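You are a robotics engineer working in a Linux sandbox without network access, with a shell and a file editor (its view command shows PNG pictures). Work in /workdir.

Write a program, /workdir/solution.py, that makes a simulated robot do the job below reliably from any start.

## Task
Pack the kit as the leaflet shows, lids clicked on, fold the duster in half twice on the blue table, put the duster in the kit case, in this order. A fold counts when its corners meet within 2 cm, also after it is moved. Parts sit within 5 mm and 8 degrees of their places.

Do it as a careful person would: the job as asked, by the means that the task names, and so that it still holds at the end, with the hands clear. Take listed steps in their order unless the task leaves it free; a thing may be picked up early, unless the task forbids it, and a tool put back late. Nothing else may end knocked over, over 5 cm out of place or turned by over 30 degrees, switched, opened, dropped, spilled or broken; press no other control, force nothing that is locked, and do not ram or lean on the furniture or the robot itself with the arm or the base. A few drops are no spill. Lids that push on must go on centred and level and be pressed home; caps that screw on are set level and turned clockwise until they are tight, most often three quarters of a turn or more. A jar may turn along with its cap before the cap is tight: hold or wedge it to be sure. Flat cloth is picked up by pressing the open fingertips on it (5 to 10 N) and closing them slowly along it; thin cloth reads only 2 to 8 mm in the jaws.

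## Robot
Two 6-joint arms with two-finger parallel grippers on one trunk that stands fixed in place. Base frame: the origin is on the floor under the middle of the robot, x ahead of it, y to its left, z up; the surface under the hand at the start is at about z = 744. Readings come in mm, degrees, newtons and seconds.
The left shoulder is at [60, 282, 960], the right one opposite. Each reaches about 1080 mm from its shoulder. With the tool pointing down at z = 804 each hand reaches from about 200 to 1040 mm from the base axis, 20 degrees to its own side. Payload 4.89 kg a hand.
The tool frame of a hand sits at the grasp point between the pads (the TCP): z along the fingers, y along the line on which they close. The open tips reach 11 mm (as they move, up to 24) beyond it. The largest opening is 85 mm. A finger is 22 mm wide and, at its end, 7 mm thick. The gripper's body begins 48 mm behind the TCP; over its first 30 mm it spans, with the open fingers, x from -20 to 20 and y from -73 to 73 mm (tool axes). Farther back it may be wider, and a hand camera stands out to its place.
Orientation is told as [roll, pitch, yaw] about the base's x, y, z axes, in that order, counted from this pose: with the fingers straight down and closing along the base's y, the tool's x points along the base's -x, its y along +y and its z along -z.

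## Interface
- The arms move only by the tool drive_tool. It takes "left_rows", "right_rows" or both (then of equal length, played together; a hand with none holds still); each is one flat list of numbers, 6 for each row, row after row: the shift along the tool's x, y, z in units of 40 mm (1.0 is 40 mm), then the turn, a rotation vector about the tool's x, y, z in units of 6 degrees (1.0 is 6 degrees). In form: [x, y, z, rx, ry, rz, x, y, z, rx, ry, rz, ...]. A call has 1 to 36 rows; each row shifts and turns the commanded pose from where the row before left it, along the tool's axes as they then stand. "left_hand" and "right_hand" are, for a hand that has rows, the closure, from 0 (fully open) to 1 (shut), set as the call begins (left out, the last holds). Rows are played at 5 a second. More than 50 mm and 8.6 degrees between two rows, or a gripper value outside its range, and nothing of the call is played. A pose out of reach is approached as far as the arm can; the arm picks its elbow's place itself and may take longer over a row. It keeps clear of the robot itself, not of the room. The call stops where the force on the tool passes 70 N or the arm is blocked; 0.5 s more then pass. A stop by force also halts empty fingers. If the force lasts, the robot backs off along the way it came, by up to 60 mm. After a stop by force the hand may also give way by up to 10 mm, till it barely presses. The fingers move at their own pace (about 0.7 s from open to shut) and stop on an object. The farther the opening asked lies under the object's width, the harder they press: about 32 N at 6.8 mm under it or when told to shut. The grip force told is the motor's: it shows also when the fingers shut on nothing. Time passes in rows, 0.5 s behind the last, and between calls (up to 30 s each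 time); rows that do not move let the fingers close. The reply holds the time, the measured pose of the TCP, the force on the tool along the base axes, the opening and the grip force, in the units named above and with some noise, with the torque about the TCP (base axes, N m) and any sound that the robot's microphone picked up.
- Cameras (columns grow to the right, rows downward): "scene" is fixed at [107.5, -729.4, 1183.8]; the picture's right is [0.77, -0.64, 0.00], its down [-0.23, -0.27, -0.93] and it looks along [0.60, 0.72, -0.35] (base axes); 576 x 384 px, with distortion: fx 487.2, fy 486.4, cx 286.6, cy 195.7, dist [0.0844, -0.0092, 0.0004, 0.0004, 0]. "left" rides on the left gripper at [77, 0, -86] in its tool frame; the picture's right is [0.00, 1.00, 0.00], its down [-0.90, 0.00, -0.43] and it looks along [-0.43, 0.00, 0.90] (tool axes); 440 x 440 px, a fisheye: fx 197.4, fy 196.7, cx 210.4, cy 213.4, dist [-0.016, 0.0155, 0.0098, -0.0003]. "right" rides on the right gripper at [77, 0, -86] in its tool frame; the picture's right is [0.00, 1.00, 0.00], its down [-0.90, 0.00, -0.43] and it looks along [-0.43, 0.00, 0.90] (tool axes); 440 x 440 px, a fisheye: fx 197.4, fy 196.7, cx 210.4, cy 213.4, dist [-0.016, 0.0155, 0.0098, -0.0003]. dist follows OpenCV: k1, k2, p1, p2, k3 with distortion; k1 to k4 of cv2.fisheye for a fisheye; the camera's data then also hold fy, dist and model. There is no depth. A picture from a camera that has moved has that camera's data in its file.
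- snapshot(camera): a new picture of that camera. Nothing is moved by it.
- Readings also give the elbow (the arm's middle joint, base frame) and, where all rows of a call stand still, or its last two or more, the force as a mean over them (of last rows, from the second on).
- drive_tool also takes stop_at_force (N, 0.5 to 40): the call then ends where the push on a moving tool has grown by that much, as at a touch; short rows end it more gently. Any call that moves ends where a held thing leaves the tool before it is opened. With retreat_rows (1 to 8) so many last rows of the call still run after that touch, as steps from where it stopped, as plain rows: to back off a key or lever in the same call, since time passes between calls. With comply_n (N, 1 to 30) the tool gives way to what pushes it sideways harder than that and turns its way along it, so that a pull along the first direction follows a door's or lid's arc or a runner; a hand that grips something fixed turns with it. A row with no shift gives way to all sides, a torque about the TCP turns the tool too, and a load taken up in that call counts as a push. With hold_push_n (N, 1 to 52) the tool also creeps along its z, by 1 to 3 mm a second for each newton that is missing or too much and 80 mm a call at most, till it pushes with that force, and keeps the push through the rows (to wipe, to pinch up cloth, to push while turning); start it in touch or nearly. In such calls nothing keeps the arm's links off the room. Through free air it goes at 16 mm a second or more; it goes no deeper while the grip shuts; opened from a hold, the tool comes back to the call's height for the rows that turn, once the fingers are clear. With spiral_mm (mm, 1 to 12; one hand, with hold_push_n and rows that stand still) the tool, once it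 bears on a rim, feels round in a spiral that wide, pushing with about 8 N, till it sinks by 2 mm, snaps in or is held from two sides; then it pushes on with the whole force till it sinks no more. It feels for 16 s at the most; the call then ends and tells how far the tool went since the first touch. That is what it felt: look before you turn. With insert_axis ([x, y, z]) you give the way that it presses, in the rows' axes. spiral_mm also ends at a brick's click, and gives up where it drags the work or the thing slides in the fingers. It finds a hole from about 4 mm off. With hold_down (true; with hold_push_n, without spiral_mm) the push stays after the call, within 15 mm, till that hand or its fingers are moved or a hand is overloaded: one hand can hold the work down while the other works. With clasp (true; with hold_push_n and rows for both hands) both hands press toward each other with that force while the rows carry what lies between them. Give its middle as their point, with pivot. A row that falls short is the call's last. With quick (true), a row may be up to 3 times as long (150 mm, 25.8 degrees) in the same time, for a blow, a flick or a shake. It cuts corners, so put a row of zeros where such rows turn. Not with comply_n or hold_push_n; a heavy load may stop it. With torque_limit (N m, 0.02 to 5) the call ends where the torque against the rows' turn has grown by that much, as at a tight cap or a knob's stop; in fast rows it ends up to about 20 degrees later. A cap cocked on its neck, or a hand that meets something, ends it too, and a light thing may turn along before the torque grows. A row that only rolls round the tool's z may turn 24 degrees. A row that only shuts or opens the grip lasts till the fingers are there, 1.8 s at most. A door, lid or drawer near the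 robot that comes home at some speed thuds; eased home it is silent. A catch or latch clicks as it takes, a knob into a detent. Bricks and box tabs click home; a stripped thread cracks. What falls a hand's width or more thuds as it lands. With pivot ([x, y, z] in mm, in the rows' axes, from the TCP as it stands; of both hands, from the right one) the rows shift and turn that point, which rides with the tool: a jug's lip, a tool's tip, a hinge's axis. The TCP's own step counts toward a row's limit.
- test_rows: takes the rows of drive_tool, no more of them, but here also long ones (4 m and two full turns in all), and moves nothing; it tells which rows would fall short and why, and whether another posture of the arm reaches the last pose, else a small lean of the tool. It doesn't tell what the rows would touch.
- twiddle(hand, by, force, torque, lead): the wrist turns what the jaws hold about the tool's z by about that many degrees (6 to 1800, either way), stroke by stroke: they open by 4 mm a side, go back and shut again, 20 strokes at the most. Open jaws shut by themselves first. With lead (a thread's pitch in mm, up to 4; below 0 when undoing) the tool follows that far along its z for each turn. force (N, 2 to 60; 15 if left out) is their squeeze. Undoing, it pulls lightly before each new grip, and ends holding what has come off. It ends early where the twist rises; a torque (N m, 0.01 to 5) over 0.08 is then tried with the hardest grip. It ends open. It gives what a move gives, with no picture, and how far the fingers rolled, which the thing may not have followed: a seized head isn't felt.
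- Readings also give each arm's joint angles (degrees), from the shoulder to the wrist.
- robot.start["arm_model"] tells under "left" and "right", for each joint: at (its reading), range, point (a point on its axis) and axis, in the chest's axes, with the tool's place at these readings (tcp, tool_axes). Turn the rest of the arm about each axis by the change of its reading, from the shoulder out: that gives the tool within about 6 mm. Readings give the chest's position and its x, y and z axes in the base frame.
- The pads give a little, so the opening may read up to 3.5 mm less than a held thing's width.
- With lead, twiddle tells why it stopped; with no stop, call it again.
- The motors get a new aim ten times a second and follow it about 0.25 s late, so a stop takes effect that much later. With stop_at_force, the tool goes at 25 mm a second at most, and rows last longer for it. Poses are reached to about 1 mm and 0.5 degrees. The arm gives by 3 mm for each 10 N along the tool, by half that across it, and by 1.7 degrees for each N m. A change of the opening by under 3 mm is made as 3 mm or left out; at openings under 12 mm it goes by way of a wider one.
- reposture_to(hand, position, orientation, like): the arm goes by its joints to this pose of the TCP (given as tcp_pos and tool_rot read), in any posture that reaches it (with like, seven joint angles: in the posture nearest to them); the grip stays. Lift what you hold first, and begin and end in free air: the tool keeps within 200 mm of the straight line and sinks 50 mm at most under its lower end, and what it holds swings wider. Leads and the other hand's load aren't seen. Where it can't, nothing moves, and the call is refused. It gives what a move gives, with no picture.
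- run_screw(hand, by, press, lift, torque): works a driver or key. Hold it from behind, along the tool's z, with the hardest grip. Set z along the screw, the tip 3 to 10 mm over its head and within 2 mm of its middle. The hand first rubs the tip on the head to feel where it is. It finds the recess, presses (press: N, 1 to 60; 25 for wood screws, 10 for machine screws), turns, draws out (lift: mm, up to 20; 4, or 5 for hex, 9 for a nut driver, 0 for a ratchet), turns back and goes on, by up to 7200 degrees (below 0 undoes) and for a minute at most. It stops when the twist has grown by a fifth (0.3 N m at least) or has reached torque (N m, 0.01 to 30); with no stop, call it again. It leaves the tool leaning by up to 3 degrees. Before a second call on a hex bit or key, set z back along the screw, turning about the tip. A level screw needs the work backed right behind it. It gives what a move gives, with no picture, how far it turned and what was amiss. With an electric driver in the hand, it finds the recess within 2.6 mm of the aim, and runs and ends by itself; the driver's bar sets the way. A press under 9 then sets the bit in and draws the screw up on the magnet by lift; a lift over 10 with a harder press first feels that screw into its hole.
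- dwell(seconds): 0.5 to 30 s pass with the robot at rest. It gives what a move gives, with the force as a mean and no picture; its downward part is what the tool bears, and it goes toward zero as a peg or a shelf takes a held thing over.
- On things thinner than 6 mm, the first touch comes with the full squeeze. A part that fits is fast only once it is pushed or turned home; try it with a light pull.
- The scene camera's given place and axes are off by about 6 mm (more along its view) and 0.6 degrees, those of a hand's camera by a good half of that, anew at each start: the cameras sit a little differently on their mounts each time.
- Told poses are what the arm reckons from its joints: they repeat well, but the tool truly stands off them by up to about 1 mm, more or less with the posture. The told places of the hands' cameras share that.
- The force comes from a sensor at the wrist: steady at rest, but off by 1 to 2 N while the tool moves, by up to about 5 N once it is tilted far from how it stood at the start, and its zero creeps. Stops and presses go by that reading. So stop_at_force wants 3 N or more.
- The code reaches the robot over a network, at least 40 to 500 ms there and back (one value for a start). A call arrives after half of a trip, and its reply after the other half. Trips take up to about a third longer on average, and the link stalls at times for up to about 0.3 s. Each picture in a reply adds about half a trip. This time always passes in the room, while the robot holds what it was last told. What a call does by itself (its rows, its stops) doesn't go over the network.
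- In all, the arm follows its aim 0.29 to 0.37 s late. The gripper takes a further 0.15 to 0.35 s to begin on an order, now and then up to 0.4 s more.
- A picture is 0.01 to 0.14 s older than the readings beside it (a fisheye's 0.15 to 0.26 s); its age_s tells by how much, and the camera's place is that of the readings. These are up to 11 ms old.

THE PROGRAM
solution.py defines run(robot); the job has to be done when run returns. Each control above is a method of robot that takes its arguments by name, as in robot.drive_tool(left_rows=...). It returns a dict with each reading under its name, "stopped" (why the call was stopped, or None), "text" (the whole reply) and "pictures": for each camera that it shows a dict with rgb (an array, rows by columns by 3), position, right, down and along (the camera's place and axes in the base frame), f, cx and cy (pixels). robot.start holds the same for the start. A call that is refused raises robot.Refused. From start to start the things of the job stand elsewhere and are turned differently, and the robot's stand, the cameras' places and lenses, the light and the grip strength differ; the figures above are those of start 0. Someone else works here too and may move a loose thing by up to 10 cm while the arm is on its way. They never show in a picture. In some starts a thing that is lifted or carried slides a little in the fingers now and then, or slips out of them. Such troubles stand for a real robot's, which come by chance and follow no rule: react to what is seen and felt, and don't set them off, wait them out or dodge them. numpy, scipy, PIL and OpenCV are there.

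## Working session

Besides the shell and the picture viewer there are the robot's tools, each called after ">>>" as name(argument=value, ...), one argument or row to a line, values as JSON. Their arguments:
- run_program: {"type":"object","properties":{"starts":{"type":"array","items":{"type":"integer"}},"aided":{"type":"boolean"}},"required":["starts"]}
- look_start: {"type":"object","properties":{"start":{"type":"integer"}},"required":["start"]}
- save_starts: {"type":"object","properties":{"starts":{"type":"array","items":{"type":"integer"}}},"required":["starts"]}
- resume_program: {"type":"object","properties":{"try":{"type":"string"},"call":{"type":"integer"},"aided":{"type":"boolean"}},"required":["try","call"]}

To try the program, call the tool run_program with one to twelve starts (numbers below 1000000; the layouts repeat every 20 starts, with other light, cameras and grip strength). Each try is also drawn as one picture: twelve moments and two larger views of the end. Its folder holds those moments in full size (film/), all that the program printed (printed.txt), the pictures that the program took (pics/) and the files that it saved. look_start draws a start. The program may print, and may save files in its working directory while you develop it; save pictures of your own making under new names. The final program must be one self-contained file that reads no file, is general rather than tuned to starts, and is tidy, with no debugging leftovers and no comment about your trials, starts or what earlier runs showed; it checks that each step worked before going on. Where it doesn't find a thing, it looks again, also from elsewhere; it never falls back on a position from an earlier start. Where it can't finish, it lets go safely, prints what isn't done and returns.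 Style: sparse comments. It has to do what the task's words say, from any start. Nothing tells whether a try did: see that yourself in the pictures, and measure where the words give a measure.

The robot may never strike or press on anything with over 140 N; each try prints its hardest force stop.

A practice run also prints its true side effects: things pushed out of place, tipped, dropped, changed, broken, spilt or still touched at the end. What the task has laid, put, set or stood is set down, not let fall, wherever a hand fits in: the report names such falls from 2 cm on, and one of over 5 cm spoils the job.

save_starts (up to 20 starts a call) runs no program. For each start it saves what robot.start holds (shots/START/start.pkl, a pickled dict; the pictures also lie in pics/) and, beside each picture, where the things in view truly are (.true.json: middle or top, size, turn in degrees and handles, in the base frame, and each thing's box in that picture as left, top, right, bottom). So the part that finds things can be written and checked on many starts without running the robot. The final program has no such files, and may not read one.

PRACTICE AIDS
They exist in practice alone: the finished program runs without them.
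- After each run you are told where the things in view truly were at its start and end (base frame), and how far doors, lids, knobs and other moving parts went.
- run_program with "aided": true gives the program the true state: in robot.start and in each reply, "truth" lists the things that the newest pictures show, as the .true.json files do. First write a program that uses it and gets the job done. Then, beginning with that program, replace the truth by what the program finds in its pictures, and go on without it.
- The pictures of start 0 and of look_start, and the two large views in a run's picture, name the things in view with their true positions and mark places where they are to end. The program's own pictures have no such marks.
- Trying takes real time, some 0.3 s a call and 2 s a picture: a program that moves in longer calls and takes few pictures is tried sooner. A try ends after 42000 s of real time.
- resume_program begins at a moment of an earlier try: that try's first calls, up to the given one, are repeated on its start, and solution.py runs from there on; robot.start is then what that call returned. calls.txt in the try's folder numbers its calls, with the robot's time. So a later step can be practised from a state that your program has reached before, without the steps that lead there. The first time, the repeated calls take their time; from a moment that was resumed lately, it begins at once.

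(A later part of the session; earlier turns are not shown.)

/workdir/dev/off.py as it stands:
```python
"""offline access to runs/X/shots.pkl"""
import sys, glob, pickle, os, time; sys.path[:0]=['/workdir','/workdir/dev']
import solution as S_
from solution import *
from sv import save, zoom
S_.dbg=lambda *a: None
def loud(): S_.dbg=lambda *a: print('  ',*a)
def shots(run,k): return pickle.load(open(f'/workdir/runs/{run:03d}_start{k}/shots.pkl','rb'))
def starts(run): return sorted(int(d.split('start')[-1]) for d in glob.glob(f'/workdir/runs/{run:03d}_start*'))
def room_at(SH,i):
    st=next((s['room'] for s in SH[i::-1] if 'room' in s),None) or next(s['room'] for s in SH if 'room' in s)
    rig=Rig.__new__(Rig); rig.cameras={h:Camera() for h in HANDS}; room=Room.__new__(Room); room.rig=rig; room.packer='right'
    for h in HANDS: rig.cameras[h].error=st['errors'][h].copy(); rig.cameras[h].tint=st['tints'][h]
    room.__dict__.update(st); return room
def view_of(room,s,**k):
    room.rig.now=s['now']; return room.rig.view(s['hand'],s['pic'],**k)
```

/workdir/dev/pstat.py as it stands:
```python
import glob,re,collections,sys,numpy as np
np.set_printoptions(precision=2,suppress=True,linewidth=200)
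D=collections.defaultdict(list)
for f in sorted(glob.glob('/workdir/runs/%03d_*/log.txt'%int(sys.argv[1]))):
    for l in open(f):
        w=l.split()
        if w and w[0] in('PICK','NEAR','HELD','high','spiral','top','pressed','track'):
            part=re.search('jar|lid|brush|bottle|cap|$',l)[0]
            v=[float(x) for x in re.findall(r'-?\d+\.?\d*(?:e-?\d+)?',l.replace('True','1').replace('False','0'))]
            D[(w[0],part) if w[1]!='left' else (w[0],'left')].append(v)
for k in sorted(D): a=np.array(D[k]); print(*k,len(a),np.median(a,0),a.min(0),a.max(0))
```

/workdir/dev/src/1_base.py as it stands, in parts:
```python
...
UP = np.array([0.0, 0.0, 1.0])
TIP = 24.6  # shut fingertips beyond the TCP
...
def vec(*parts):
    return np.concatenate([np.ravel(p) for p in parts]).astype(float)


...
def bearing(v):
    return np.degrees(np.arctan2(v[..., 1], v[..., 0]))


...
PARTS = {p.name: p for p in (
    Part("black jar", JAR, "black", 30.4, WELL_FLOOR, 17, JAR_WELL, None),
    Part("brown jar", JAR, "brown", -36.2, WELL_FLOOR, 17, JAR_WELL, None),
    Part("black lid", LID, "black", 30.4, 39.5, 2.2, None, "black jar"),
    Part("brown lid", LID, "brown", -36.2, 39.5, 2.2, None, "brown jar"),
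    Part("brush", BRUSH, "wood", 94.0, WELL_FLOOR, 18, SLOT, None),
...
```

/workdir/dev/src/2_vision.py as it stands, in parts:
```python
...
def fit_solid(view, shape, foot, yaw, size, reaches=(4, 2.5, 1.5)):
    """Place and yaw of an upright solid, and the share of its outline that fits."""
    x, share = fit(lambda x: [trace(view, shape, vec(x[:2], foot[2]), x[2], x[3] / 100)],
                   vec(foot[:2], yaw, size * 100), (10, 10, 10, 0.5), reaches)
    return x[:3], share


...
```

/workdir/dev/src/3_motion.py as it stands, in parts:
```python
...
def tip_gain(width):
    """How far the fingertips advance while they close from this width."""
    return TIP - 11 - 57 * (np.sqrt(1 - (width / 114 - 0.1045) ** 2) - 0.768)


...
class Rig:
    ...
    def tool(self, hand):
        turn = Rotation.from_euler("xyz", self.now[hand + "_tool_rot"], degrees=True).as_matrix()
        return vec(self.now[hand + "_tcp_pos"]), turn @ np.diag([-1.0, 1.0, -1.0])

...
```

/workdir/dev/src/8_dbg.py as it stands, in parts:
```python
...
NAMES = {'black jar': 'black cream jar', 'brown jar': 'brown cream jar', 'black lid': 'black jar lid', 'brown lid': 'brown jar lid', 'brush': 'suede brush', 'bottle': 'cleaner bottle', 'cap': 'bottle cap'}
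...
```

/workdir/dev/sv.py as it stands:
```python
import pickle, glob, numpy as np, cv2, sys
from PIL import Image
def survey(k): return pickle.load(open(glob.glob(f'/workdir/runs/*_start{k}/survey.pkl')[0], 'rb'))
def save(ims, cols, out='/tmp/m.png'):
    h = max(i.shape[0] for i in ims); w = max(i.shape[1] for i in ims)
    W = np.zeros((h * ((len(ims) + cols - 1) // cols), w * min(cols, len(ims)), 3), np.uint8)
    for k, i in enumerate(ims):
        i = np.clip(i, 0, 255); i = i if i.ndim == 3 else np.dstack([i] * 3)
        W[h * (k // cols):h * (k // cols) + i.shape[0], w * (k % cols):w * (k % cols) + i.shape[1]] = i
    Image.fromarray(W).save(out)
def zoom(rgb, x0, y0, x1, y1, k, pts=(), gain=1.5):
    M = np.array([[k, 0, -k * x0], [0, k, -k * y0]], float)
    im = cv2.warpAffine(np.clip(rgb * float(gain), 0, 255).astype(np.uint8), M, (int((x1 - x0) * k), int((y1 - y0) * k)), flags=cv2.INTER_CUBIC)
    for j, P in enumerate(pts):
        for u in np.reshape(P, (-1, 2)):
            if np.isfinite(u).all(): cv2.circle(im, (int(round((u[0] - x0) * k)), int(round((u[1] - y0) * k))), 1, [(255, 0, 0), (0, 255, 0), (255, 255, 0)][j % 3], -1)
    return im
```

>>> run_program(
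  starts=[32,34,37,39,40,41,42,43,44,45,46,47],
  aided=true,
)

```text
start 32: the program ran to its end; ended at 408 s after 188 calls; force stops 0; side effects: none; picture: runs/025_start32/film.png
truly, at the start (base frame, mm): kit case middle [756.0, -90.0, 745.0], turned -144.0 degrees; cleaner bottle middle [613.0, 278.0, 777.0], turned 52.0 degrees; suede brush middle [744.0, 566.0, 749.0], turned 68.0 degrees; brown cream jar middle [639.0, 149.0, 752.0], turned -116.0 degrees; black cream jar middle [541.0, 294.0, 752.0], turned 170.0 degrees; bottle cap middle [499.0, 534.0, 744.0], turned 34.0 degrees; brown jar lid middle [632.0, 442.0, 739.0], turned 56.0 degrees; black jar lid middle [536.0, 385.0, 739.0], turned 42.0 degrees; duster middle [885.0, 432.0, 753.0], its own corners [[797.0, 468.0, 743.0], [870.0, 416.0, 738.0], [848.0, 374.0, 738.0], [907.0, 543.0, 734.0]], 25% lying open; blue table top [866.0, 133.0, 733.0], turned -84.0 degrees; kit case top [730.0, -55.0, 737.0], turned -144.0 degrees
truly, at the end (base frame, mm): kit case middle [756.0, -89.0, 745.0], turned -144.0 degrees; cleaner bottle middle [890.0, -107.0, 787.0], turned 45.0 degrees; suede brush middle [735.0, -219.0, 758.0], turned 36.0 degrees; brown cream jar middle [841.0, -141.0, 761.0], turned -99.0 degrees; black cream jar middle [787.0, -183.0, 761.0], turned -152.0 degrees; bottle cap middle [890.0, -107.0, 825.0], turned 14.0 degrees; brown jar lid middle [841.0, -141.0, 779.0], turned 110.0 degrees; black jar lid middle [787.0, -183.0, 779.0], turned 99.0 degrees; duster middle [885.0, 432.0, 753.0], its own corners [[797.0, 468.0, 743.0], [870.0, 416.0, 738.0], [848.0, 374.0, 738.0], [907.0, 543.0, 734.0]], 25% lying open; blue table top [866.0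, 133.0, 733.0], turned -84.0 degrees; kit case top [731.0, -54.0, 737.0], turned -144.0 degrees; kit leaflet middle [1059.0, 44.0, 862.0], turned -80.0 degrees
T brush the brush has been moved

start 34: the program ran to its end; ended at 330 s after 188 calls; force stops 0; side effects: none; picture: runs/025_start34/film.png
truly, at the start (base frame, mm): kit case middle [701.0, -441.0, 748.0], turned 106.0 degrees; cleaner bottle middle [572.0, 152.0, 782.0], turned 91.0 degrees; suede brush middle [468.0, 249.0, 752.0], turned -121.0 degrees; brown cream jar middle [578.0, -37.0, 756.0], turned -69.0 degrees; black cream jar middle [667.0, -61.0, 756.0], turned -167.0 degrees; bottle cap middle [607.0, 343.0, 747.0], turned -115.0 degrees; brown jar lid middle [587.0, -176.0, 742.0], turned 144.0 degrees; black jar lid middle [474.0, 27.0, 742.0], turned 68.0 degrees; duster middle [766.0, 168.0, 757.0], its own corners [[677.0, 182.0, 751.0], [719.0, 156.0, 737.0], [766.0, 93.0, 749.0], [795.0, 255.0, 737.0]], 22% lying open; blue table top [768.0, -133.0, 736.0], turned -89.0 degrees; kit case top [744.0, -428.0, 740.0], turned 106.0 degrees
truly, at the end (base frame, mm): kit case middle [661.0, -611.0, 748.0], turned 93.0 degrees; cleaner bottle middle [757.0, -694.0, 760.0], turned -153.0 degrees; suede brush middle [558.0, -516.0, 762.0], turned -87.0 degrees; brown cream jar middle [566.0, -655.0, 765.0], turned 179.0 degrees; black cream jar middle [563.0, -582.0, 765.0], turned 144.0 degrees; bottle cap middle [607.0, 343.0, 747.0], turned -115.0 degrees; brown jar lid middle [566.0, -655.0, 783.0], turned 46.0 degrees; black jar lid middle [563.0, -582.0, 783.0], turned -54.0 degrees; duster middle [766.0, 168.0, 757.0], its own corners [[677.0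, 182.0, 751.0], [719.0, 156.0, 737.0], [766.0, 93.0, 749.0], [795.0, 255.0, 737.0]], 22% lying open; blue table top [768.0, -133.0, 736.0], turned -89.0 degrees; kit case top [706.0, -609.0, 740.0], turned 93.0 degrees; kit leaflet middle [992.0, -295.0, 863.0], turned -90.0 degrees
T black jar stopped in row 20 (right hand): the held thing left the tool
T bottle the case is not where it was
T bottle the bottle was not found
T bottle the bottle was not found
T bottle the bottle was not found
T bottle the bottle was not found
T bottle the bottle was not found
T bottle the bottle was not found
Not done: the bottle was not found

start 37: the program ran to its end; ended at 427 s after 233 calls; force stops 0; side effects: none; picture: runs/025_start37/film.png
truly, at the start (base frame, mm): kit case middle [769.0, -219.0, 744.0], turned 99.0 degrees; cleaner bottle middle [592.0, 349.0, 780.0], turned 148.0 degrees; suede brush middle [631.0, 506.0, 749.0], turned -55.0 degrees; brown cream jar middle [642.0, 7.0, 752.0], turned -16.0 degrees; black cream jar middle [680.0, 161.0, 752.0], turned -81.0 degrees; bottle cap middle [675.0, 390.0, 744.0], turned -51.0 degrees; brown jar lid middle [817.0, 80.0, 738.0], turned 176.0 degrees; black jar lid middle [865.0, -8.0, 738.0], turned -125.0 degrees; duster middle [879.0, 311.0, 754.0], its own corners [[813.0, 385.0, 744.0], [859.0, 304.0, 733.0], [829.0, 277.0, 752.0], [944.0, 406.0, 733.0]], 25% lying open; blue table top [877.0, 34.0, 732.0], turned -85.0 degrees; kit case top [815.0, -211.0, 736.0], turned 99.0 degrees
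truly, at the end (base frame, mm): kit case middle [769.0, -220.0, 744.0], turned 99.0 degrees; cleaner bottle middle [704.0, -324.0, 803.0], turned 35.0 degrees; suede brush middle [654.0, -133.0, 759.0], turned -81.0 degrees; brown cream jar middle [676.0, -274.0, 763.0], turned -125.0 degrees; black cream jar middle [665.0, -203.0, 763.0], turned 164.0 degrees; bottle cap middle [675.0, 390.0, 744.0], turned -51.0 degrees; brown jar lid middle [676.0, -274.0, 781.0], turned 96.0 degrees; black jar lid middle [665.0, -203.0, 781.0], turned 76.0 degrees; duster middle [879.0, 311.0, 754.0], its own corners [[813.0, 385.0, 744.0], [859.0, 304.0, 733.0], [829.0, 277.0, 752.0], [944.0, 406.0, 733.0]], 25% lying open; blue table top [877.0, 34.0, 732.0], turned -85.0 degrees; kit case top [815.0, -212.0, 736.0], turned 99.0 degrees; kit leaflet middle [1074.0, -231.0, 873.0], turned -89.0 degrees
T brown lid stopped in row 17 (left hand): the held thing left the tool;
T brush the brush has been moved
T brush stopped in row 20 (left hand): the held thing left the tool;
T bottle the bottle does not go in
T bottle stopped in row 3 (right hand): the held thing left the tool;
T bottle the bottle was not found
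T bottle the bottle was not found
T bottle the bottle was not found
T bottle the bottle was not found
T bottle the bottle was not found
Not done: the bottle was not found

start 39: the program ran to its end; ended at 338 s after 157 calls; force stops 0; side effects: none; picture: runs/025_start39/film.png
truly, at the start (base frame, mm): kit case middle [756.0, -327.0, 743.0], turned 78.0 degrees; cleaner bottle middle [516.0, 277.0, 777.0], turned -144.0 degrees; suede brush middle [764.0, -107.0, 748.0], turned 48.0 degrees; brown cream jar middle [528.0, -94.0, 751.0], turned 71.0 degrees; black cream jar middle [617.0, 314.0, 751.0], turned 75.0 degrees; bottle cap middle [590.0, 83.0, 743.0], turned 4.0 degrees; brown jar lid middle [616.0, 182.0, 738.0], turned -65.0 degrees; black jar lid middle [649.0, -77.0, 738.0], turned -163.0 degrees; duster middle [799.0, 224.0, 753.0], its own corners [[707.0, 264.0, 737.0], [763.0, 203.0, 736.0], [773.0, 169.0, 752.0], [883.0, 326.0, 733.0]], 26% lying open; blue table top [820.0, -118.0, 732.0], turned -88.0 degrees; kit case top [799.0, -336.0, 736.0], turned 78.0 degrees
truly, at the end (base frame, mm): kit case middle [757.0, -327.0, 743.0], turned 77.0 degrees; cleaner bottle middle [644.0, -404.0, 787.0], turned -103.0 degrees; suede brush middle [686.0, -212.0, 757.0], turned 78.0 degrees; brown cream jar middle [656.0, -344.0, 761.0], turned 127.0 degrees; black cream jar middle [673.0, -275.0, 761.0], turned 162.0 degrees; bottle cap middle [644.0, -404.0, 826.0], turned 51.0 degrees; brown jar lid middle [656.0, -344.0, 778.0], turned 7.0 degrees; black jar lid middle [673.0, -275.0, 778.0], turned -105.0 degrees; duster middle [799.0, 224.0, 753.0], its own corners [[707.0, 264.0, 737.0], [763.0, 203.0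, 736.0], [773.0, 169.0, 752.0], [883.0, 326.0, 733.0]], 26% lying open; blue table top [820.0, -118.0, 732.0], turned -88.0 degrees; kit case top [800.0, -337.0, 736.0], turned 77.0 degrees; kit leaflet middle [1064.0, -345.0, 862.0], turned -86.0 degrees
T brown lid stopped in row 19 (right hand): the held thing left the tool

start 40: the program ran to its end; ended at 264 s after 137 calls; force stops 0; side effects: none; picture: runs/025_start40/film.png
truly, at the start (base frame, mm): kit case middle [675.0, -247.0, 755.0], turned -24.0 degrees; cleaner bottle middle [567.0, 92.0, 788.0], turned -39.0 degrees; suede brush middle [522.0, 364.0, 760.0], turned -90.0 degrees; brown cream jar middle [545.0, 181.0, 763.0], turned 136.0 degrees; black cream jar middle [627.0, -17.0, 763.0], turned -140.0 degrees; bottle cap middle [759.0, 98.0, 755.0], turned -77.0 degrees; brown jar lid middle [510.0, 271.0, 750.0], turned 9.0 degrees; black jar lid middle [748.0, 8.0, 750.0], turned -51.0 degrees; duster middle [761.0, 336.0, 765.0], its own corners [[684.0, 399.0, 749.0], [746.0, 334.0, 745.0], [716.0, 282.0, 745.0], [852.0, 423.0, 745.0]], 28% lying open; blue table top [781.0, -2.0, 744.0], turned -87.0 degrees; kit case top [657.0, -286.0, 748.0], turned -24.0 degrees; kit leaflet middle [1003.0, -207.0, 880.0], turned -91.0 degrees
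truly, at the end (base frame, mm): kit case middle [674.0, -245.0, 755.0], turned -24.0 degrees; cleaner bottle middle [625.0, -122.0, 797.0], turned -102.0 degrees; suede brush middle [798.0, -201.0, 769.0], turned -24.0 degrees; brown cream jar middle [680.0, -147.0, 772.0], turned 161.0 degrees; black cream jar middle [741.0, -173.0, 772.0], turned 139.0 degrees; bottle cap middle [625.0, -122.0, 835.0], turned -129.0 degrees; brown jar lid middle [680.0, -147.0, 789.0], turned -73.0 degrees; black jar lid middle [741.0, -173.0, 789.0], turned -107.0 degrees; duster middle [761.0, 336.0, 765.0], its own corners [[684.0, 399.0, 749.0], [746.0, 334.0, 745.0], [716.0, 282.0, 745.0], [852.0, 423.0, 745.0]], 28% lying open; blue table top [781.0, -2.0, 744.0], turned -87.0 degrees; kit case top [657.0, -284.0, 748.0], turned -24.0 degrees; kit leaflet middle [1003.0, -207.0, 880.0], turned -91.0 degrees

start 41: the program ran to its end; ended at 234 s after 89 calls; force stops 0; side effects: none; picture: runs/025_start41/film.png
truly, at the start (base frame, mm): kit case middle [505.0, -304.0, 755.0], turned -7.0 degrees; cleaner bottle middle [279.0, 344.0, 792.0], turned -115.0 degrees; suede brush middle [378.0, 441.0, 760.0], turned 18.0 degrees; brown cream jar middle [420.0, 230.0, 764.0], turned 57.0 degrees; black cream jar middle [583.0, 37.0, 764.0], turned -106.0 degrees; bottle cap middle [406.0, 552.0, 755.0], turned -115.0 degrees; brown jar lid middle [310.0, -22.0, 749.0], turned 93.0 degrees; black jar lid middle [431.0, -18.0, 749.0], turned 61.0 degrees; duster middle [544.0, 387.0, 764.0], its own corners [[471.0, 454.0, 746.0], [528.0, 376.0, 743.0], [500.0, 349.0, 780.0], [600.0, 489.0, 743.0]], 28% lying open; blue table top [592.0,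 63.0, 743.0], turned -93.0 degrees; kit case top [499.0, -352.0, 747.0], turned -7.0 degrees; kit leaflet middle [813.0, -101.0, 869.0], turned -89.0 degrees
truly, at the end (base frame, mm): kit case middle [501.0, -302.0, 755.0], turned -7.0 degrees; cleaner bottle middle [279.0, 344.0, 792.0], turned -115.0 degrees; suede brush middle [378.0, 441.0, 760.0], turned 18.0 degrees; brown cream jar middle [420.0, 230.0, 764.0], turned 57.0 degrees; black cream jar middle [548.0, -205.0, 781.0], turned -123.0 degrees; bottle cap middle [406.0, 552.0, 755.0], turned -115.0 degrees; brown jar lid middle [310.0, -22.0, 749.0], turned 93.0 degrees; black jar lid middle [431.0, -18.0, 749.0], turned 61.0 degrees; duster middle [544.0, 387.0, 764.0], its own corners [[471.0, 454.0, 746.0], [528.0, 376.0, 743.0], [500.0, 349.0, 780.0], [600.0, 489.0, 743.0]], 28% lying open; blue table top [592.0, 63.0, 743.0], turned -93.0 degrees; kit case top [495.0, -350.0, 747.0], turned -7.0 degrees; kit leaflet middle [813.0, -101.0, 869.0], turned -89.0 degrees
T black jar the black jar does not go in
T black jar the black jar was not found
T black jar the black jar was not found
T black jar the black jar was not found
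T black jar the black jar was not found
T black jar the black jar was not found
T black jar the black jar was not found
Not done: the black jar was not found

start 42: the program ran to its end; ended at 277 s after 128 calls; force stops 0; side effects: none; picture: runs/025_start42/film.png
truly, at the start (base frame, mm): kit case middle [712.0, -408.0, 745.0], turned 97.0 degrees; cleaner bottle middle [577.0, 204.0, 778.0], turned 85.0 degrees; suede brush middle [664.0, 18.0, 749.0], turned -102.0 degrees; brown cream jar middle [645.0, -102.0, 752.0], turned 31.0 degrees; black cream jar middle [737.0, -158.0, 752.0], turned -174.0 degrees; bottle cap middle [537.0, 11.0, 744.0], turned 10.0 degrees; brown jar lid middle [645.0, -200.0, 739.0], turned 91.0 degrees; black jar lid middle [503.0, -232.0, 739.0], turned 75.0 degrees; duster middle [845.0, 79.0, 753.0], its own corners [[785.0, 152.0, 737.0], [833.0, 68.0, 734.0], [784.0, 50.0, 745.0], [906.0, 167.0, 734.0]], 23% lying open; blue table top [825.0, -175.0, 733.0], turned -94.0 degrees; kit case top [756.0, -402.0, 737.0], turned 97.0 degrees
truly, at the end (base frame, mm): kit case middle [713.0, -408.0, 745.0], turned 97.0 degrees; cleaner bottle middle [631.0, -521.0, 788.0], turned -38.0 degrees; suede brush middle [605.0, -323.0, 759.0], turned -83.0 degrees; brown cream jar middle [622.0, -457.0, 762.0], turned -54.0 degrees; black cream jar middle [614.0, -389.0, 762.0], turned 93.0 degrees; bottle cap middle [631.0, -521.0, 828.0], turned -104.0 degrees; brown jar lid middle [622.0, -457.0, 780.0], turned 62.0 degrees; black jar lid middle [614.0, -389.0, 780.0], turned -4.0 degrees; duster middle [845.0, 79.0, 753.0], its own corners [[785.0, 152.0, 737.0], [833.0, 68.0, 734.0], [784.0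, 50.0, 745.0], [906.0, 167.0, 734.0]], 23% lying open; blue table top [825.0, -175.0, 733.0], turned -94.0 degrees; kit case top [757.0, -403.0, 737.0], turned 97.0 degrees; kit leaflet middle [997.0, -394.0, 864.0], turned -93.0 degrees

start 43: the program ran to its end; ended at 325 s after 140 calls; force stops 0; side effects: none; picture: runs/025_start43/film.png
truly, at the start (base frame, mm): kit case middle [630.0, -339.0, 753.0], turned 95.0 degrees; cleaner bottle middle [429.0, 44.0, 789.0], turned -155.0 degrees; suede brush middle [381.0, 329.0, 758.0], turned 108.0 degrees; brown cream jar middle [456.0, -87.0, 761.0], turned -97.0 degrees; black cream jar middle [603.0, 330.0, 761.0], turned 163.0 degrees; bottle cap middle [402.0, 228.0, 753.0], turned 24.0 degrees; brown jar lid middle [618.0, 1.0, 747.0], turned 149.0 degrees; black jar lid middle [674.0, -97.0, 747.0], turned 130.0 degrees; duster middle [660.0, 234.0, 761.0], its own corners [[582.0, 294.0, 747.0], [650.0, 224.0, 742.0], [615.0, 183.0, 764.0], [696.0, 334.0, 742.0]], 26% lying open; blue table top [680.0, -60.0, 741.0], turned -86.0 degrees; kit case top [677.0, -336.0, 745.0], turned 95.0 degrees; kit leaflet middle [927.0, -169.0, 868.0], turned -86.0 degrees
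truly, at the end (base frame, mm): kit case middle [632.0, -339.0, 753.0], turned 95.0 degrees; cleaner bottle middle [542.0, -454.0, 799.0], turned 90.0 degrees; suede brush middle [519.0, -243.0, 768.0], turned 95.0 degrees; brown cream jar middle [535.0, -387.0, 771.0], turned 152.0 degrees; black cream jar middle [530.0, -314.0, 771.0], turned 99.0 degrees; bottle cap middle [542.0, -454.0, 840.0], turned -106.0 degrees; brown jar lid middle [535.0, -387.0, 790.0], turned 38.0 degrees; black jar lid middle [530.0, -314.0, 790.0], turned 58.0 degrees; duster middle [660.0, 234.0, 761.0], its own corners [[582.0, 294.0, 747.0], [650.0, 224.0, 742.0], [615.0, 183.0, 764.0], [696.0, 334.0, 742.0]], 26% lying open; blue table top [680.0, -60.0, 741.0], turned -86.0 degrees; kit case top [678.0, -335.0, 745.0], turned 95.0 degrees

start 44: the program ran to its end; ended at 404 s after 173 calls; force stops 0; side effects: none; picture: runs/025_start44/film.png
truly, at the start (base frame, mm): kit case middle [803.0, -214.0, 752.0], turned -158.0 degrees; cleaner bottle middle [645.0, 476.0, 788.0], turned 167.0 degrees; suede brush middle [594.0, 182.0, 757.0], turned -117.0 degrees; brown cream jar middle [841.0, 65.0, 760.0], turned -145.0 degrees; black cream jar middle [601.0, 4.0, 760.0], turned -58.0 degrees; bottle cap middle [648.0, 271.0, 752.0], turned 152.0 degrees; brown jar lid middle [715.0, 41.0, 746.0], turned -133.0 degrees; black jar lid middle [720.0, 459.0, 746.0], turned -165.0 degrees; duster middle [897.0, 207.0, 759.0], its own corners [[814.0, 250.0, 747.0], [884.0, 214.0, 741.0], [859.0, 152.0, 761.0], [931.0, 322.0, 741.0]], 26% lying open; blue table top [917.0, -38.0, 740.0], turned -84.0 degrees; kit case top [785.0, -171.0, 744.0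], turned -158.0 degrees
truly, at the end (base frame, mm): kit case middle [803.0, -215.0, 752.0], turned -158.0 degrees; cleaner bottle middle [940.0, -268.0, 798.0], turned 148.0 degrees; suede brush middle [745.0, -348.0, 767.0], turned -158.0 degrees; brown cream jar middle [879.0, -293.0, 770.0], turned -150.0 degrees; black cream jar middle [812.0, -322.0, 770.0], turned -46.0 degrees; bottle cap middle [940.0, -268.0, 840.0], turned 151.0 degrees; brown jar lid middle [879.0, -293.0, 789.0], turned -142.0 degrees; black jar lid middle [812.0, -322.0, 789.0], turned 111.0 degrees; duster middle [897.0, 207.0, 759.0], its own corners [[814.0, 250.0, 747.0], [884.0, 214.0, 741.0], [859.0, 152.0, 761.0], [931.0, 322.0, 741.0]], 26% lying open; blue table top [917.0, -38.0, 740.0], turned -84.0 degrees; kit case top [785.0, -172.0, 744.0], turned -158.0 degrees; kit leaflet middle [1101.0, -231.0, 873.0], turned -81.0 degrees

start 45: the program ran to its end; ended at 421 s after 206 calls; force stops 0; side effects: none; picture: runs/025_start45/film.png
truly, at the start (base frame, mm): kit case middle [730.0, -323.0, 745.0], turned 95.0 degrees; cleaner bottle middle [535.0, 423.0, 780.0], turned 145.0 degrees; suede brush middle [744.0, 88.0, 750.0], turned 158.0 degrees; brown cream jar middle [726.0, -58.0, 753.0], turned 168.0 degrees; black cream jar middle [679.0, 221.0, 753.0], turned -53.0 degrees; bottle cap middle [618.0, 407.0, 745.0], turned 0.0 degrees; brown jar lid middle [670.0, 303.0, 739.0], turned 174.0 degrees; black jar lid middle [575.0, 9.0, 739.0], turned 84.0 degrees; duster middle [862.0, 288.0, 752.0], its own corners [[774.0, 338.0, 740.0], [855.0, 296.0, 734.0], [915.0, 146.0, 734.0], [893.0, 404.0, 734.0]], 33% lying open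; blue table top [850.0, 19.0, 733.0], turned -84.0 degrees; kit case top [775.0, -319.0, 737.0], turned 95.0 degrees
truly, at the end (base frame, mm): kit case middle [731.0, -322.0, 745.0], turned 95.0 degrees; cleaner bottle middle [644.0, -432.0, 789.0], turned 19.0 degrees; suede brush middle [626.0, -232.0, 759.0], turned 95.0 degrees; brown cream jar middle [638.0, -370.0, 763.0], turned 86.0 degrees; black cream jar middle [632.0, -298.0, 763.0], turned -117.0 degrees; bottle cap middle [644.0, -432.0, 829.0], turned -121.0 degrees; brown jar lid middle [638.0, -370.0, 781.0], turned 66.0 degrees; black jar lid middle [632.0, -298.0, 781.0], turned -29.0 degrees; duster middle [862.0, 288.0, 752.0], its own corners [[774.0, 338.0, 740.0], [855.0, 296.0, 734.0], [915.0, 146.0, 734.0], [893.0, 404.0, 734.0]], 33% lying open; blue table top [850.0, 19.0, 733.0], turned -84.0 degrees; kit case top [776.0, -318.0, 737.0], turned 95.0 degrees
T brown lid the brown lid is not where it was
T brush the brush is not where it was

start 46: the program ran to its end; ended at 479 s after 251 calls; force stops 0; side effects: none; picture: runs/025_start46/film.png
truly, at the start (base frame, mm): kit case middle [736.0, -411.0, 753.0], turned -15.0 degrees; cleaner bottle middle [554.0, 195.0, 788.0], turned 93.0 degrees; suede brush middle [692.0, 367.0, 757.0], turned -170.0 degrees; brown cream jar middle [692.0, -157.0, 761.0], turned -114.0 degrees; black cream jar middle [554.0, -20.0, 761.0], turned -108.0 degrees; bottle cap middle [480.0, 231.0, 752.0], turned 124.0 degrees; brown jar lid middle [587.0, 303.0, 747.0], turned 95.0 degrees; black jar lid middle [646.0, 43.0, 747.0], turned 107.0 degrees; duster middle [791.0, 165.0, 761.0], its own corners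 [[713.0, 216.0, 742.0], [781.0, 158.0, 741.0], [747.0, 128.0, 757.0], [832.0, 274.0, 741.0]], 25% lying open; blue table top [805.0, -46.0, 741.0], turned -85.0 degrees; kit case top [724.0, -456.0, 745.0], turned -15.0 degrees
truly, at the end (base frame, mm): kit case middle [737.0, -401.0, 753.0], turned -18.0 degrees; cleaner bottle middle [557.0, -245.0, 758.0], turned 125.0 degrees; suede brush middle [864.0, -337.0, 767.0], turned -18.0 degrees; brown cream jar middle [731.0, -295.0, 771.0], turned -163.0 degrees; black cream jar middle [798.0, -317.0, 771.0], turned -153.0 degrees; bottle cap middle [480.0, 231.0, 752.0], turned 124.0 degrees; brown jar lid middle [731.0, -295.0, 789.0], turned -12.0 degrees; black jar lid middle [798.0, -317.0, 789.0], turned 61.0 degrees; duster middle [791.0, 165.0, 761.0], its own corners [[713.0, 216.0, 742.0], [781.0, 158.0, 741.0], [747.0, 128.0, 757.0], [832.0, 274.0, 741.0]], 25% lying open; blue table top [805.0, -46.0, 741.0], turned -85.0 degrees; kit case top [723.0, -445.0, 745.0], turned -18.0 degrees
T black jar the black jar is not where it was
T black jar stopped in row 13 (right hand): the held thing left the tool
T bottle the bottle does not go in
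T bottle the bottle is not where it was
T bottle the bottle was not found
T bottle the bottle is not where it was
T bottle the bottle is not where it was
T bottle the bottle is not where it was
T bottle the bottle is not where it was
Not done: the bottle is not where it was

start 47: the program ran to its end; ended at 360 s after 171 calls; force stops 0; side effects: none; picture: runs/025_start47/film.png
truly, at the start (base frame, mm): kit case middle [747.0, -373.0, 743.0], turned -81.0 degrees; cleaner bottle middle [664.0, 186.0, 779.0], turned 75.0 degrees; suede brush middle [721.0, 384.0, 747.0], turned -25.0 degrees; brown cream jar middle [549.0, 202.0, 751.0], turned 132.0 degrees; black cream jar middle [541.0, 287.0, 751.0], turned 95.0 degrees; bottle cap middle [650.0, 126.0, 742.0], turned -113.0 degrees; brown jar lid middle [595.0, -40.0, 737.0], turned -45.0 degrees; black jar lid middle [536.0, 51.0, 737.0], turned 121.0 degrees; duster middle [862.0, 164.0, 750.0], its own corners [[805.0, 237.0, 734.0], [861.0, 168.0, 731.0], [818.0, 127.0, 745.0], [933.0, 254.0, 731.0]], 25% lying open; blue table top [839.0, -59.0, 730.0], turned -92.0 degrees; kit case top [700.0, -380.0, 734.0], turned -81.0 degrees; kit leaflet middle [1046.0, -239.0, 861.0], turned -93.0 degrees
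truly, at the end (base frame, mm): kit case middle [748.0, -372.0, 743.0], turned -81.0 degrees; cleaner bottle middle [832.0, -249.0, 789.0], turned -27.0 degrees; suede brush middle [865.0, -459.0, 758.0], turned -81.0 degrees; brown cream jar middle [844.0, -317.0, 761.0], turned 36.0 degrees; black cream jar middle [855.0, -389.0, 761.0], turned -43.0 degrees; bottle cap middle [832.0, -249.0, 831.0], turned 124.0 degrees; brown jar lid middle [844.0, -317.0, 780.0], turned -155.0 degrees; black jar lid middle [855.0, -389.0, 780.0], turned 44.0 degrees; duster middle [862.0, 164.0, 750.0], its own corners [[805.0, 237.0, 734.0], [861.0, 168.0, 731.0], [818.0, 127.0, 745.0], [933.0, 254.0, 731.0]], 25% lying open; blue table top [839.0, -59.0, 730.0], turned -92.0 degrees; kit case top [701.0, -379.0, 734.0], turned -81.0 degrees; kit leaflet middle [1046.0, -239.0, 861.0], turned -93.0 degrees
T black jar stopped in row 29 (right hand): the held thing left the tool
T brush the brush has been moved
```

```bash
cd /workdir; python3 dev/pstat.py 25; f(){ grep -B$3 -A$4 -m1 "$2" runs/025_start$1/log.txt | cut -c1-175; echo; }; f 34 "case is not" 5 0; f 37 "does not go" 11 0; f 41 "does not go" 11 0; f 46 "does not go" 11 0
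```

```text
HELD bottle 10 [0.58 0.32 0.06 1.  ] [-4.16 -0.48 -2.08  0.  ] [ 8.84  4.58 22.57 22.  ]
HELD brush 11 [ 0.14 -0.02 -0.01  0.  ] [-2.03 -1.45 -1.66  0.  ] [1.1  0.44 3.52 1.  ]
HELD cap 8 [ 0.6  -0.27 -0.73  0.  ] [-0.93 -0.56 -2.83  0.  ] [0.87 0.17 1.78 1.  ]
HELD jar 23 [ 0.21  0.24 -0.52  0.  ] [-1.45 -0.66 -2.62  0.  ] [1.46 0.92 2.24 1.  ]
HELD lid 22 [ 0.59 -0.06 -0.48  0.  ] [-1.68 -0.47 -2.89  0.  ] [2.19 0.92 2.01 1.  ]
NEAR bottle 16 [-1.32  0.33  0.81  0.55] [-23.31  -0.96   0.37   0.19] [ 0.18 16.55  0.86  0.63]
NEAR brush 13 [-3.5  -0.06  0.83  0.93] [ -6.89 -76.41   0.03   0.03] [63.85  0.58  0.97  0.95]
NEAR cap 8 [-1.04 -0.09  0.92  0.97] [-3.23 -0.72  0.62  0.83] [-0.52  0.81  0.97  1.  ]
NEAR jar 27 [0.16 0.05 0.82 0.81] [-1.93 -0.5  -0.    0.05] [23.6  82.01  1.    0.9 ]
NEAR left 25 [-1.87  0.14  0.87  0.85] [-7.81 -1.51  0.56  0.19] [0.88 1.22 1.   1.  ]
NEAR lid 23 [-1.05 -0.12  0.98  0.78] [-4.61 -0.8   0.92  0.44] [0.24 0.39 1.   1.  ]
PICK bottle 16 [-1.05  0.15  0.96  0.84] [-21.58  -1.     0.58   0.33] [ 0.6 16.4  1.   1. ]
PICK brush 13 [-0.25  0.3   0.96  0.88] [-1.43 -1.2   0.92  0.58] [1.31 0.99 1.   0.98]
PICK cap 8 [-0.36 -0.18  1.    1.  ] [-1.67 -0.66  0.99  1.  ] [0.79 1.3  1.   1.  ]
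PICK jar 27 [-0.29 -0.21  1.    1.  ] [-1.4  -0.78  0.95  0.71] [0.8  1.12 1.   1.  ]
PICK left 25 [-0.18  0.09  0.95  0.98] [-1.01 -1.06  0.86  0.58] [2.   1.63 1.   1.  ]
PICK lid 23 [-0.58 -0.46  0.95  0.96] [-2.05 -1.67  0.83  0.71] [0.58 0.5  0.99 1.  ]
high bottle 10 [0.41] [-1.67] [37.9]
high brush 11 [-0.5] [-1.18] [7.72]
high cap 8 [3.4] [-0.41] [8.83]
high jar 23 [-0.34] [-1.34] [15.17]
high lid 22 [1.23] [-1.07] [6.23]
pressed cap 9 [35.    1.69 -0.26 -0.85  1.  ] [35.    0.79 -0.59 -1.65  0.  ] [52.    2.71  0.8   0.45  1.  ]
pressed lid 22 [35.    0.82 -0.01 -1.43  1.  ] [35.    0.02 -0.45 -2.36  1.  ] [35.    1.75  0.67 -0.01  1.  ]
spiral bottle 4 [ 0.82 -0.02 30.85] [-0.85 -1.3  -1.  ] [ 6.91  1.43 40.8 ]
spiral brush 2 [0.6  1.08 5.32] [-2.46  0.45  4.42] [3.67 1.72 6.22]
spiral cap 4 [1.12 0.58 1.24] [ 0.32 -0.77 -0.6 ] [1.77 1.5  3.33]
spiral jar 2 [-0.15  1.23 15.02] [-3.26  0.83 14.97] [ 2.95  1.62 15.07]
spiral lid 9 [0.75 0.26 0.55] [ 0.1  -3.18 -1.27] [2.28 2.97 1.23]
top bottle 8 [-0.45] [-0.74] [0.74]
top brush 11 [-0.72] [-1.57] [0.55]
top cap 8 [1.06] [-0.55] [2.45]
top jar 22 [-0.51] [-1.35] [0.95]
top lid 22 [0.49] [-0.36] [2.09]
track  122 [ 0.03 -0.03  0.    0.83] [-2.5  -5.27 -1.42  0.1 ] [2.18 1.69 0.89 1.  ]
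    243.2 right_han=0.70 r [573.3, 152.0, 800.9] [0.2, 0.2, 37.9] F[0.2, -0.3, 1.2] w33.6
    251.3 r [667.8, -490.4, 858.2] [-0.1, 0.2, -58.5] F[0.6, 0.3, -0.8] w33.6
    253.5 r [633.0, -600.1, 872.1] [-0.2, 0.0, -74.3] F[0.4, 0.2, -0.3] w33.6
  #36 right
track [-2.5   0.82 -1.03] 0.1
TROUBLE bottle the case is not where it was

    338.4 r [685.8, -340.1, 871.0] [-0.2, -0.3, -80.6] F[-0.1, -0.1, -0.4] w31.2
  #56 right
track [-0.41 -1.56 -0.36] 0.78
HELD bottle [ 8.84  3.8  22.57] 19
    340.0 r [687.0, -340.9, 846.7] [0.0, 0.2, -80.9] F[-2.6, -4.1, 22.4] w31.5
    341.1 stop_at_f=4.00 r [687.5, -340.5, 846.7] [0.0, 0.2, -81.0] F[-0.3, -1.0, 2.0] w31.5 stopped in row 3 (right hand): the force on the tool changed by as much as was ask
high bottle 37.9
    358.4 hold_push=10.00 spiral_mm=3.00 r [687.6, -339.4, 847.5] [0.0, 0.4, -82.5] F[-2.0, -0.4, 7.6] w31.2 the right tool went since the first touch: [0.5, 0.6, 0.7]
spiral bottle [ 1.65  0.89 38.7 ]
    375.2 hold_push=10.00 spiral_mm=6.00 r [692.6, -341.2, 849.6] [0.6, 0.3, -84.2] F[0.8, -2.4, 9.1] w28.5 the right tool went since the first touch: [5.0, -2.0, 2.1]
spiral bottle [ 6.91 -0.93 40.8 ]
TROUBLE bottle the bottle does not go in

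    56.7 r [553.1, -204.5, 826.9] [0.2, 0.0, -6.9] F[0.2, 0.1, -0.3] w49.9
  #13 right
track [ 0.12 -0.08  0.04] 0.99
HELD black jar [ 1.15  0.3  -1.48] 0
    58.6 r [551.8, -205.2, 821.5] [0.2, 0.0, -6.9] F[-0.1, -0.2, 0.3] w49.9
    60.9 stop_at_f=4.00 r [552.8, -205.1, 808.7] [-0.1, 0.0, -7.3] F[-0.4, -0.1, 3.9] w44.9 stopped in row 7 (right hand): the force on the tool changed by as much as was aske
high black jar 15.17
    78.3 hold_push=10.00 spiral_mm=3.00 r [555.2, -203.7, 808.6] [-0.1, 0.1, -7.3] F[-2.9, 2.2, 7.1] w44.9 the right tool went since the first touch: [2.6, 1.3, -0.2]
spiral black jar [ 2.95  0.83 15.07]
    95.6 hold_push=10.00 spiral_mm=6.00 r [548.9, -202.9, 808.5] [-0.1, -0.1, -7.5] F[-0.1, -3.9, 6.8] w44.9 the right tool went since the first touch: [-6.2, 0.9, 0.0]
spiral black jar [-3.26  1.62 14.97]
TROUBLE black jar the black jar does not go in

    320.7 stop_at_f=6.00 r [553.9, 194.9, 807.0] [0.1, 0.0, 41.3] F[-0.1, 0.1, 0.3] w55.7
    323.0 right_han=0.70 r [553.9, 194.9, 807.2] [0.1, 0.0, 41.3] F[0.0, 0.0, 0.4] w34.3
    329.8 r [659.5, -289.2, 880.3] [0.0, -0.4, -15.8] F[0.2, 0.4, -0.8] w34.1
  #48 right
track [ 1.41 -0.4   0.89] 0.88
HELD bottle [-4.16  4.58 17.84] 22
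    331.8 r [661.1, -290.3, 846.5] [0.1, -0.1, -14.6] F[-0.5, -0.9, 3.6] w34.1
    333.1 stop_at_f=4.00 r [661.4, -290.8, 846.4] [0.1, 0.1, -14.6] F[-0.2, -0.2, 1.4] w34.1 stopped in row 3 (right hand): the force on the tool changed by as much as was ask
high bottle 28.8
    350.6 hold_push=10.00 spiral_mm=3.00 r [660.5, -289.0, 840.6] [0.2, 0.2, -13.3] F[-3.7, -2.6, 10.5] w33.6 the right tool went since the first touch: [-0.7, 1.7, -5.7]
spiral bottle [-0.85  1.43 23.  ]
TROUBLE bottle the bottle does not go in
```

```bash
cd /workdir/dev && cat > a.py <<'E'
from off import *
ims=[]
for k,i in ((37,56),(46,48),(34,36),(40,None)):
    SH=shots(25,k); i=i or next(j for j,s in enumerate(SH) if s['tag']=='put' and s['part']=='bottle')
    room=room_at(SH,i); v=view_of(room,SH[i]); t=SH[i]['T']['cleaner bottle']; print((t['centre']-v.tool[0])@v.tool[1],t['tilt'],t.keys())
    ims.append(zoom(v.rgb,130,130,290,330,1.7,gain=1.2))
save(ims,4)
E
python3 a.py; grep -h -B2 "left the tool; the commanded " ../runs/025*/log.txt | grep -v TROUB| cut -c1-110
```

```text
[ 8.84  3.8  41.94] 19 dict_keys(['name', 'centre', 'size', 'yaw', 'tilt', 'foot_top_z'])
[-4.16  4.58 37.33] 22 dict_keys(['name', 'centre', 'size', 'yaw', 'tilt', 'foot_top_z'])
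[-0.99  4.01 38.09] 22 dict_keys(['name', 'centre', 'size', 'yaw', 'tilt', 'foot_top_z'])
[ 0.28  0.37 20.  ] 1 dict_keys(['name', 'centre', 'size', 'yaw', 'tilt', 'foot_top_z'])
    43.9 stop_at_f=6.00 r [668.6, -61.1, 774.5] [0.0, -0.1, 19.1] F[0.2, -0.3, 0.5] w67.2
    45.5 right_han=0.56 r [668.6, -61.1, 774.6] [0.0, -0.1, 19.1] F[0.1, -0.2, 0.7] w47.3
    50.2 r [637.2, -374.7, 818.4] [0.3, -0.1, -57.2] F[-0.1, -0.2, 0.0] w35.6 stopped in row 20 (right hand): 
--
    131.4 stop_at_f=6.00 l [817.9, 80.0, 754.4] [0.1, 0.1, -14.7] F[-0.1, -0.1, -0.4] w71.2
    133.7 left_hand=0.51 l [817.6, 79.1, 754.7] [-0.4, 0.0, -14.7] F[-0.5, 0.1, 0.0] w51.2
    138.2 l [594.0, 221.4, 774.2] [0.1, 0.1, 16.9] F[0.1, 0.0, 0.5] w41.2 stopped in row 17 (left hand): the h
--
    220.5 stop_at_f=6.00 l [631.8, 504.6, 774.5] [0.2, -0.1, 33.9] F[-0.5, 0.0, -0.4] w50.8
    221.8 left_hand=0.76 l [631.8, 505.6, 774.8] [0.2, -0.1, 33.9] F[-0.3, 0.1, 0.0] w30.5
    226.3 l [628.2, 259.2, 798.2] [-0.1, -0.4, 20.9] F[-0.7, 0.1, -0.3] w20.8 stopped in row 20 (left hand): t
--
spiral bottle [ 6.91 -0.93 40.8 ]
    376.3 l [431.1, 639.8, 1066.9] [0.2, -0.1, -0.2] F[-0.6, 0.1, -0.1] w45.5 r [691.7, -339.9, 934.6] [0.2, 0
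--
    173.6 stop_at_f=6.00 r [617.8, 181.7, 755.7] [-0.1, 0.1, 37.5] F[-0.8, -0.3, 0.6] w69.2
    175.2 right_han=0.55 r [617.9, 181.6, 754.8] [-0.1, 0.1, 37.5] F[-0.6, -0.2, 0.6] w48.4
    179.5 r [553.2, -125.9, 776.6] [0.0, -0.2, 60.7] F[-0.8, 0.0, 0.0] w38.0 stopped in row 19 (right hand): t
--
    71.3 stop_at_f=6.00 r [619.9, -79.5, 781.2] [0.1, 0.2, -0.1] F[0.0, 0.4, 0.1] w68.4
    72.9 right_han=0.56 r [619.9, -79.5, 781.2] [0.2, 0.2, -0.1] F[0.2, 0.1, 0.1] w48.0
    76.2 r [820.1, -129.3, 802.3] [-0.1, 0.2, -7.8] F[-0.2, 0.7, -0.4] w37.2 stopped in row 13 (right hand): t
--
    42.0 stop_at_f=6.00 r [541.2, 286.7, 769.9] [0.0, 0.0, 66.8] F[0.1, 0.7, 0.0] w69.1
    43.4 right_han=0.54 r [541.2, 286.8, 770.2] [0.1, -0.1, 66.8] F[0.0, 0.6, 0.5] w49.1
    49.7 r [751.9, -169.5, 796.7] [-0.1, 0.2, -32.4] F[-0.5, 0.6, 0.3] w40.0 stopped in row 29 (right hand): t
```

View /tmp/m.png

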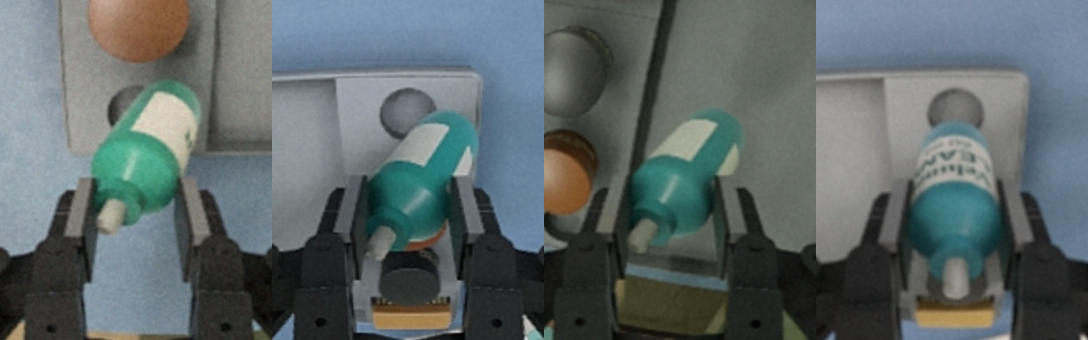

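```bash
cd /workdir/dev
cat > a.py <<'E'
from off import *
import collections
D=collections.defaultdict(list)
for k in starts(25):
    SH=shots(25,k)
    for i,s in enumerate(SH):
        if s['tag']!='put': continue
        room=room_at(SH,i); v=view_of(room,s); part=PARTS[s['part']]; t=s['T'][NAMES[part.name]]; p,R=v.tool
        foot=p+R[:,2]*(TIP-tip_gain(2*part.shape.half[0]*room.size)+part.hold*room.size)
        x,sh=fit_solid(v,part.shape,foot,bearing(R[:2,1]),room.size,(6,4,2.5,1.5))
        tr=(t['centre']-foot)@R+UP*part.shape.height*room.size/2
        D[part.name.split()[-1]].append(vec((x[:2]-foot[:2])@R[:2,:2],sh,tr,t['tilt']))
for n,a in D.items():
    a=np.array(a); print(n); print(' x',a[:,0].round(1)); print(' sh',a[:,2].round(1)); print(' tx',(a[:,3]+.6*a[:,5]).round(1))
E
python3 a.py
```

```text
jar
 x [-5.  -0.   0.8 -0.1  0.   1.   1.5  1.1 -4.4  0.5 -5.2 -4.  -0.6 -4.7 -0.4 -5.9 -0.6 -4.3  0.1 -3.9 -4.6 -3.4  2.1]
 sh [0.9 0.5 0.6 0.7 0.6 0.7 0.6 0.6 0.7 0.5 0.7 0.5 0.5 0.7 0.7 0.5 0.7 0.6 0.6 0.6 0.6 0.5 0.7]
 tx [-0.9 -0.3  1.   0.1 -0.2  1.5  0.8  0.6 -0.5  0.2  0.3 -0.5 -1.3 -0.7 -0.9  0.9 -0.8 -1.2 -0.1  0.6  0.2  0.2  0.7]
lid
 x [-0.3  0.3  0.3 -0.1 -0.2  0.6 -0.5 -0.3  0.7  0.6 -0.7 -0.  -0.6  0.1 -0.5 -2.1 -0.5 -0.2  0.5 -0.4 -1.  -1.2]
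 sh [0.8 0.5 0.9 0.8 0.8 0.7 0.7 0.7 0.5 0.7 0.9 0.6 0.9 0.8 0.8 0.5 0.9 0.9 0.6 0.7 0.7 0.6]
 tx [-0.2  0.7  1.9  1.1  0.4  1.5  0.3  0.8  0.9  0.6 -1.3 -0.2 -0.2  0.5  0.2 -1.9  0.1  0.   0.7  0.8 -1.  -1.5]
brush
 x [-1.1 -2.2 -3.3 -2.  -2.5 -2.8 -4.2 -4.6 -2.5 -3.6 -3. ]
 sh [0.6 0.6 0.4 0.5 0.3 0.3 0.3 0.5 0.4 0.4 0.3]
 tx [ 1.   0.9 -1.   0.3 -0.1 -0.1  1.3  2.3  0.  -2.   0.3]
bottle
 x [-6.6  1.9  0.4 -0.2 -0.4  0.2  0.1  1.6 -6.4 -0.1]
 sh [0.3 0.2 0.5 0.4 0.4 0.3 0.5 0.4 0.1 0.4]
 tx [ 1.4 22.4  0.1  0.3 -0.5  0.6  1.   0.3  6.5 -0.2]
cap
 x [ 0.1 -0.9 -0.6 -0.5  0.5 -1.  -0.5  0.3]
 sh [0.7 0.6 0.7 0.6 0.6 0.5 0.5 0.7]
 tx [ 0.7 -0.7  0.1 -0.8  0.8  0.  -0.8  0.6]
```

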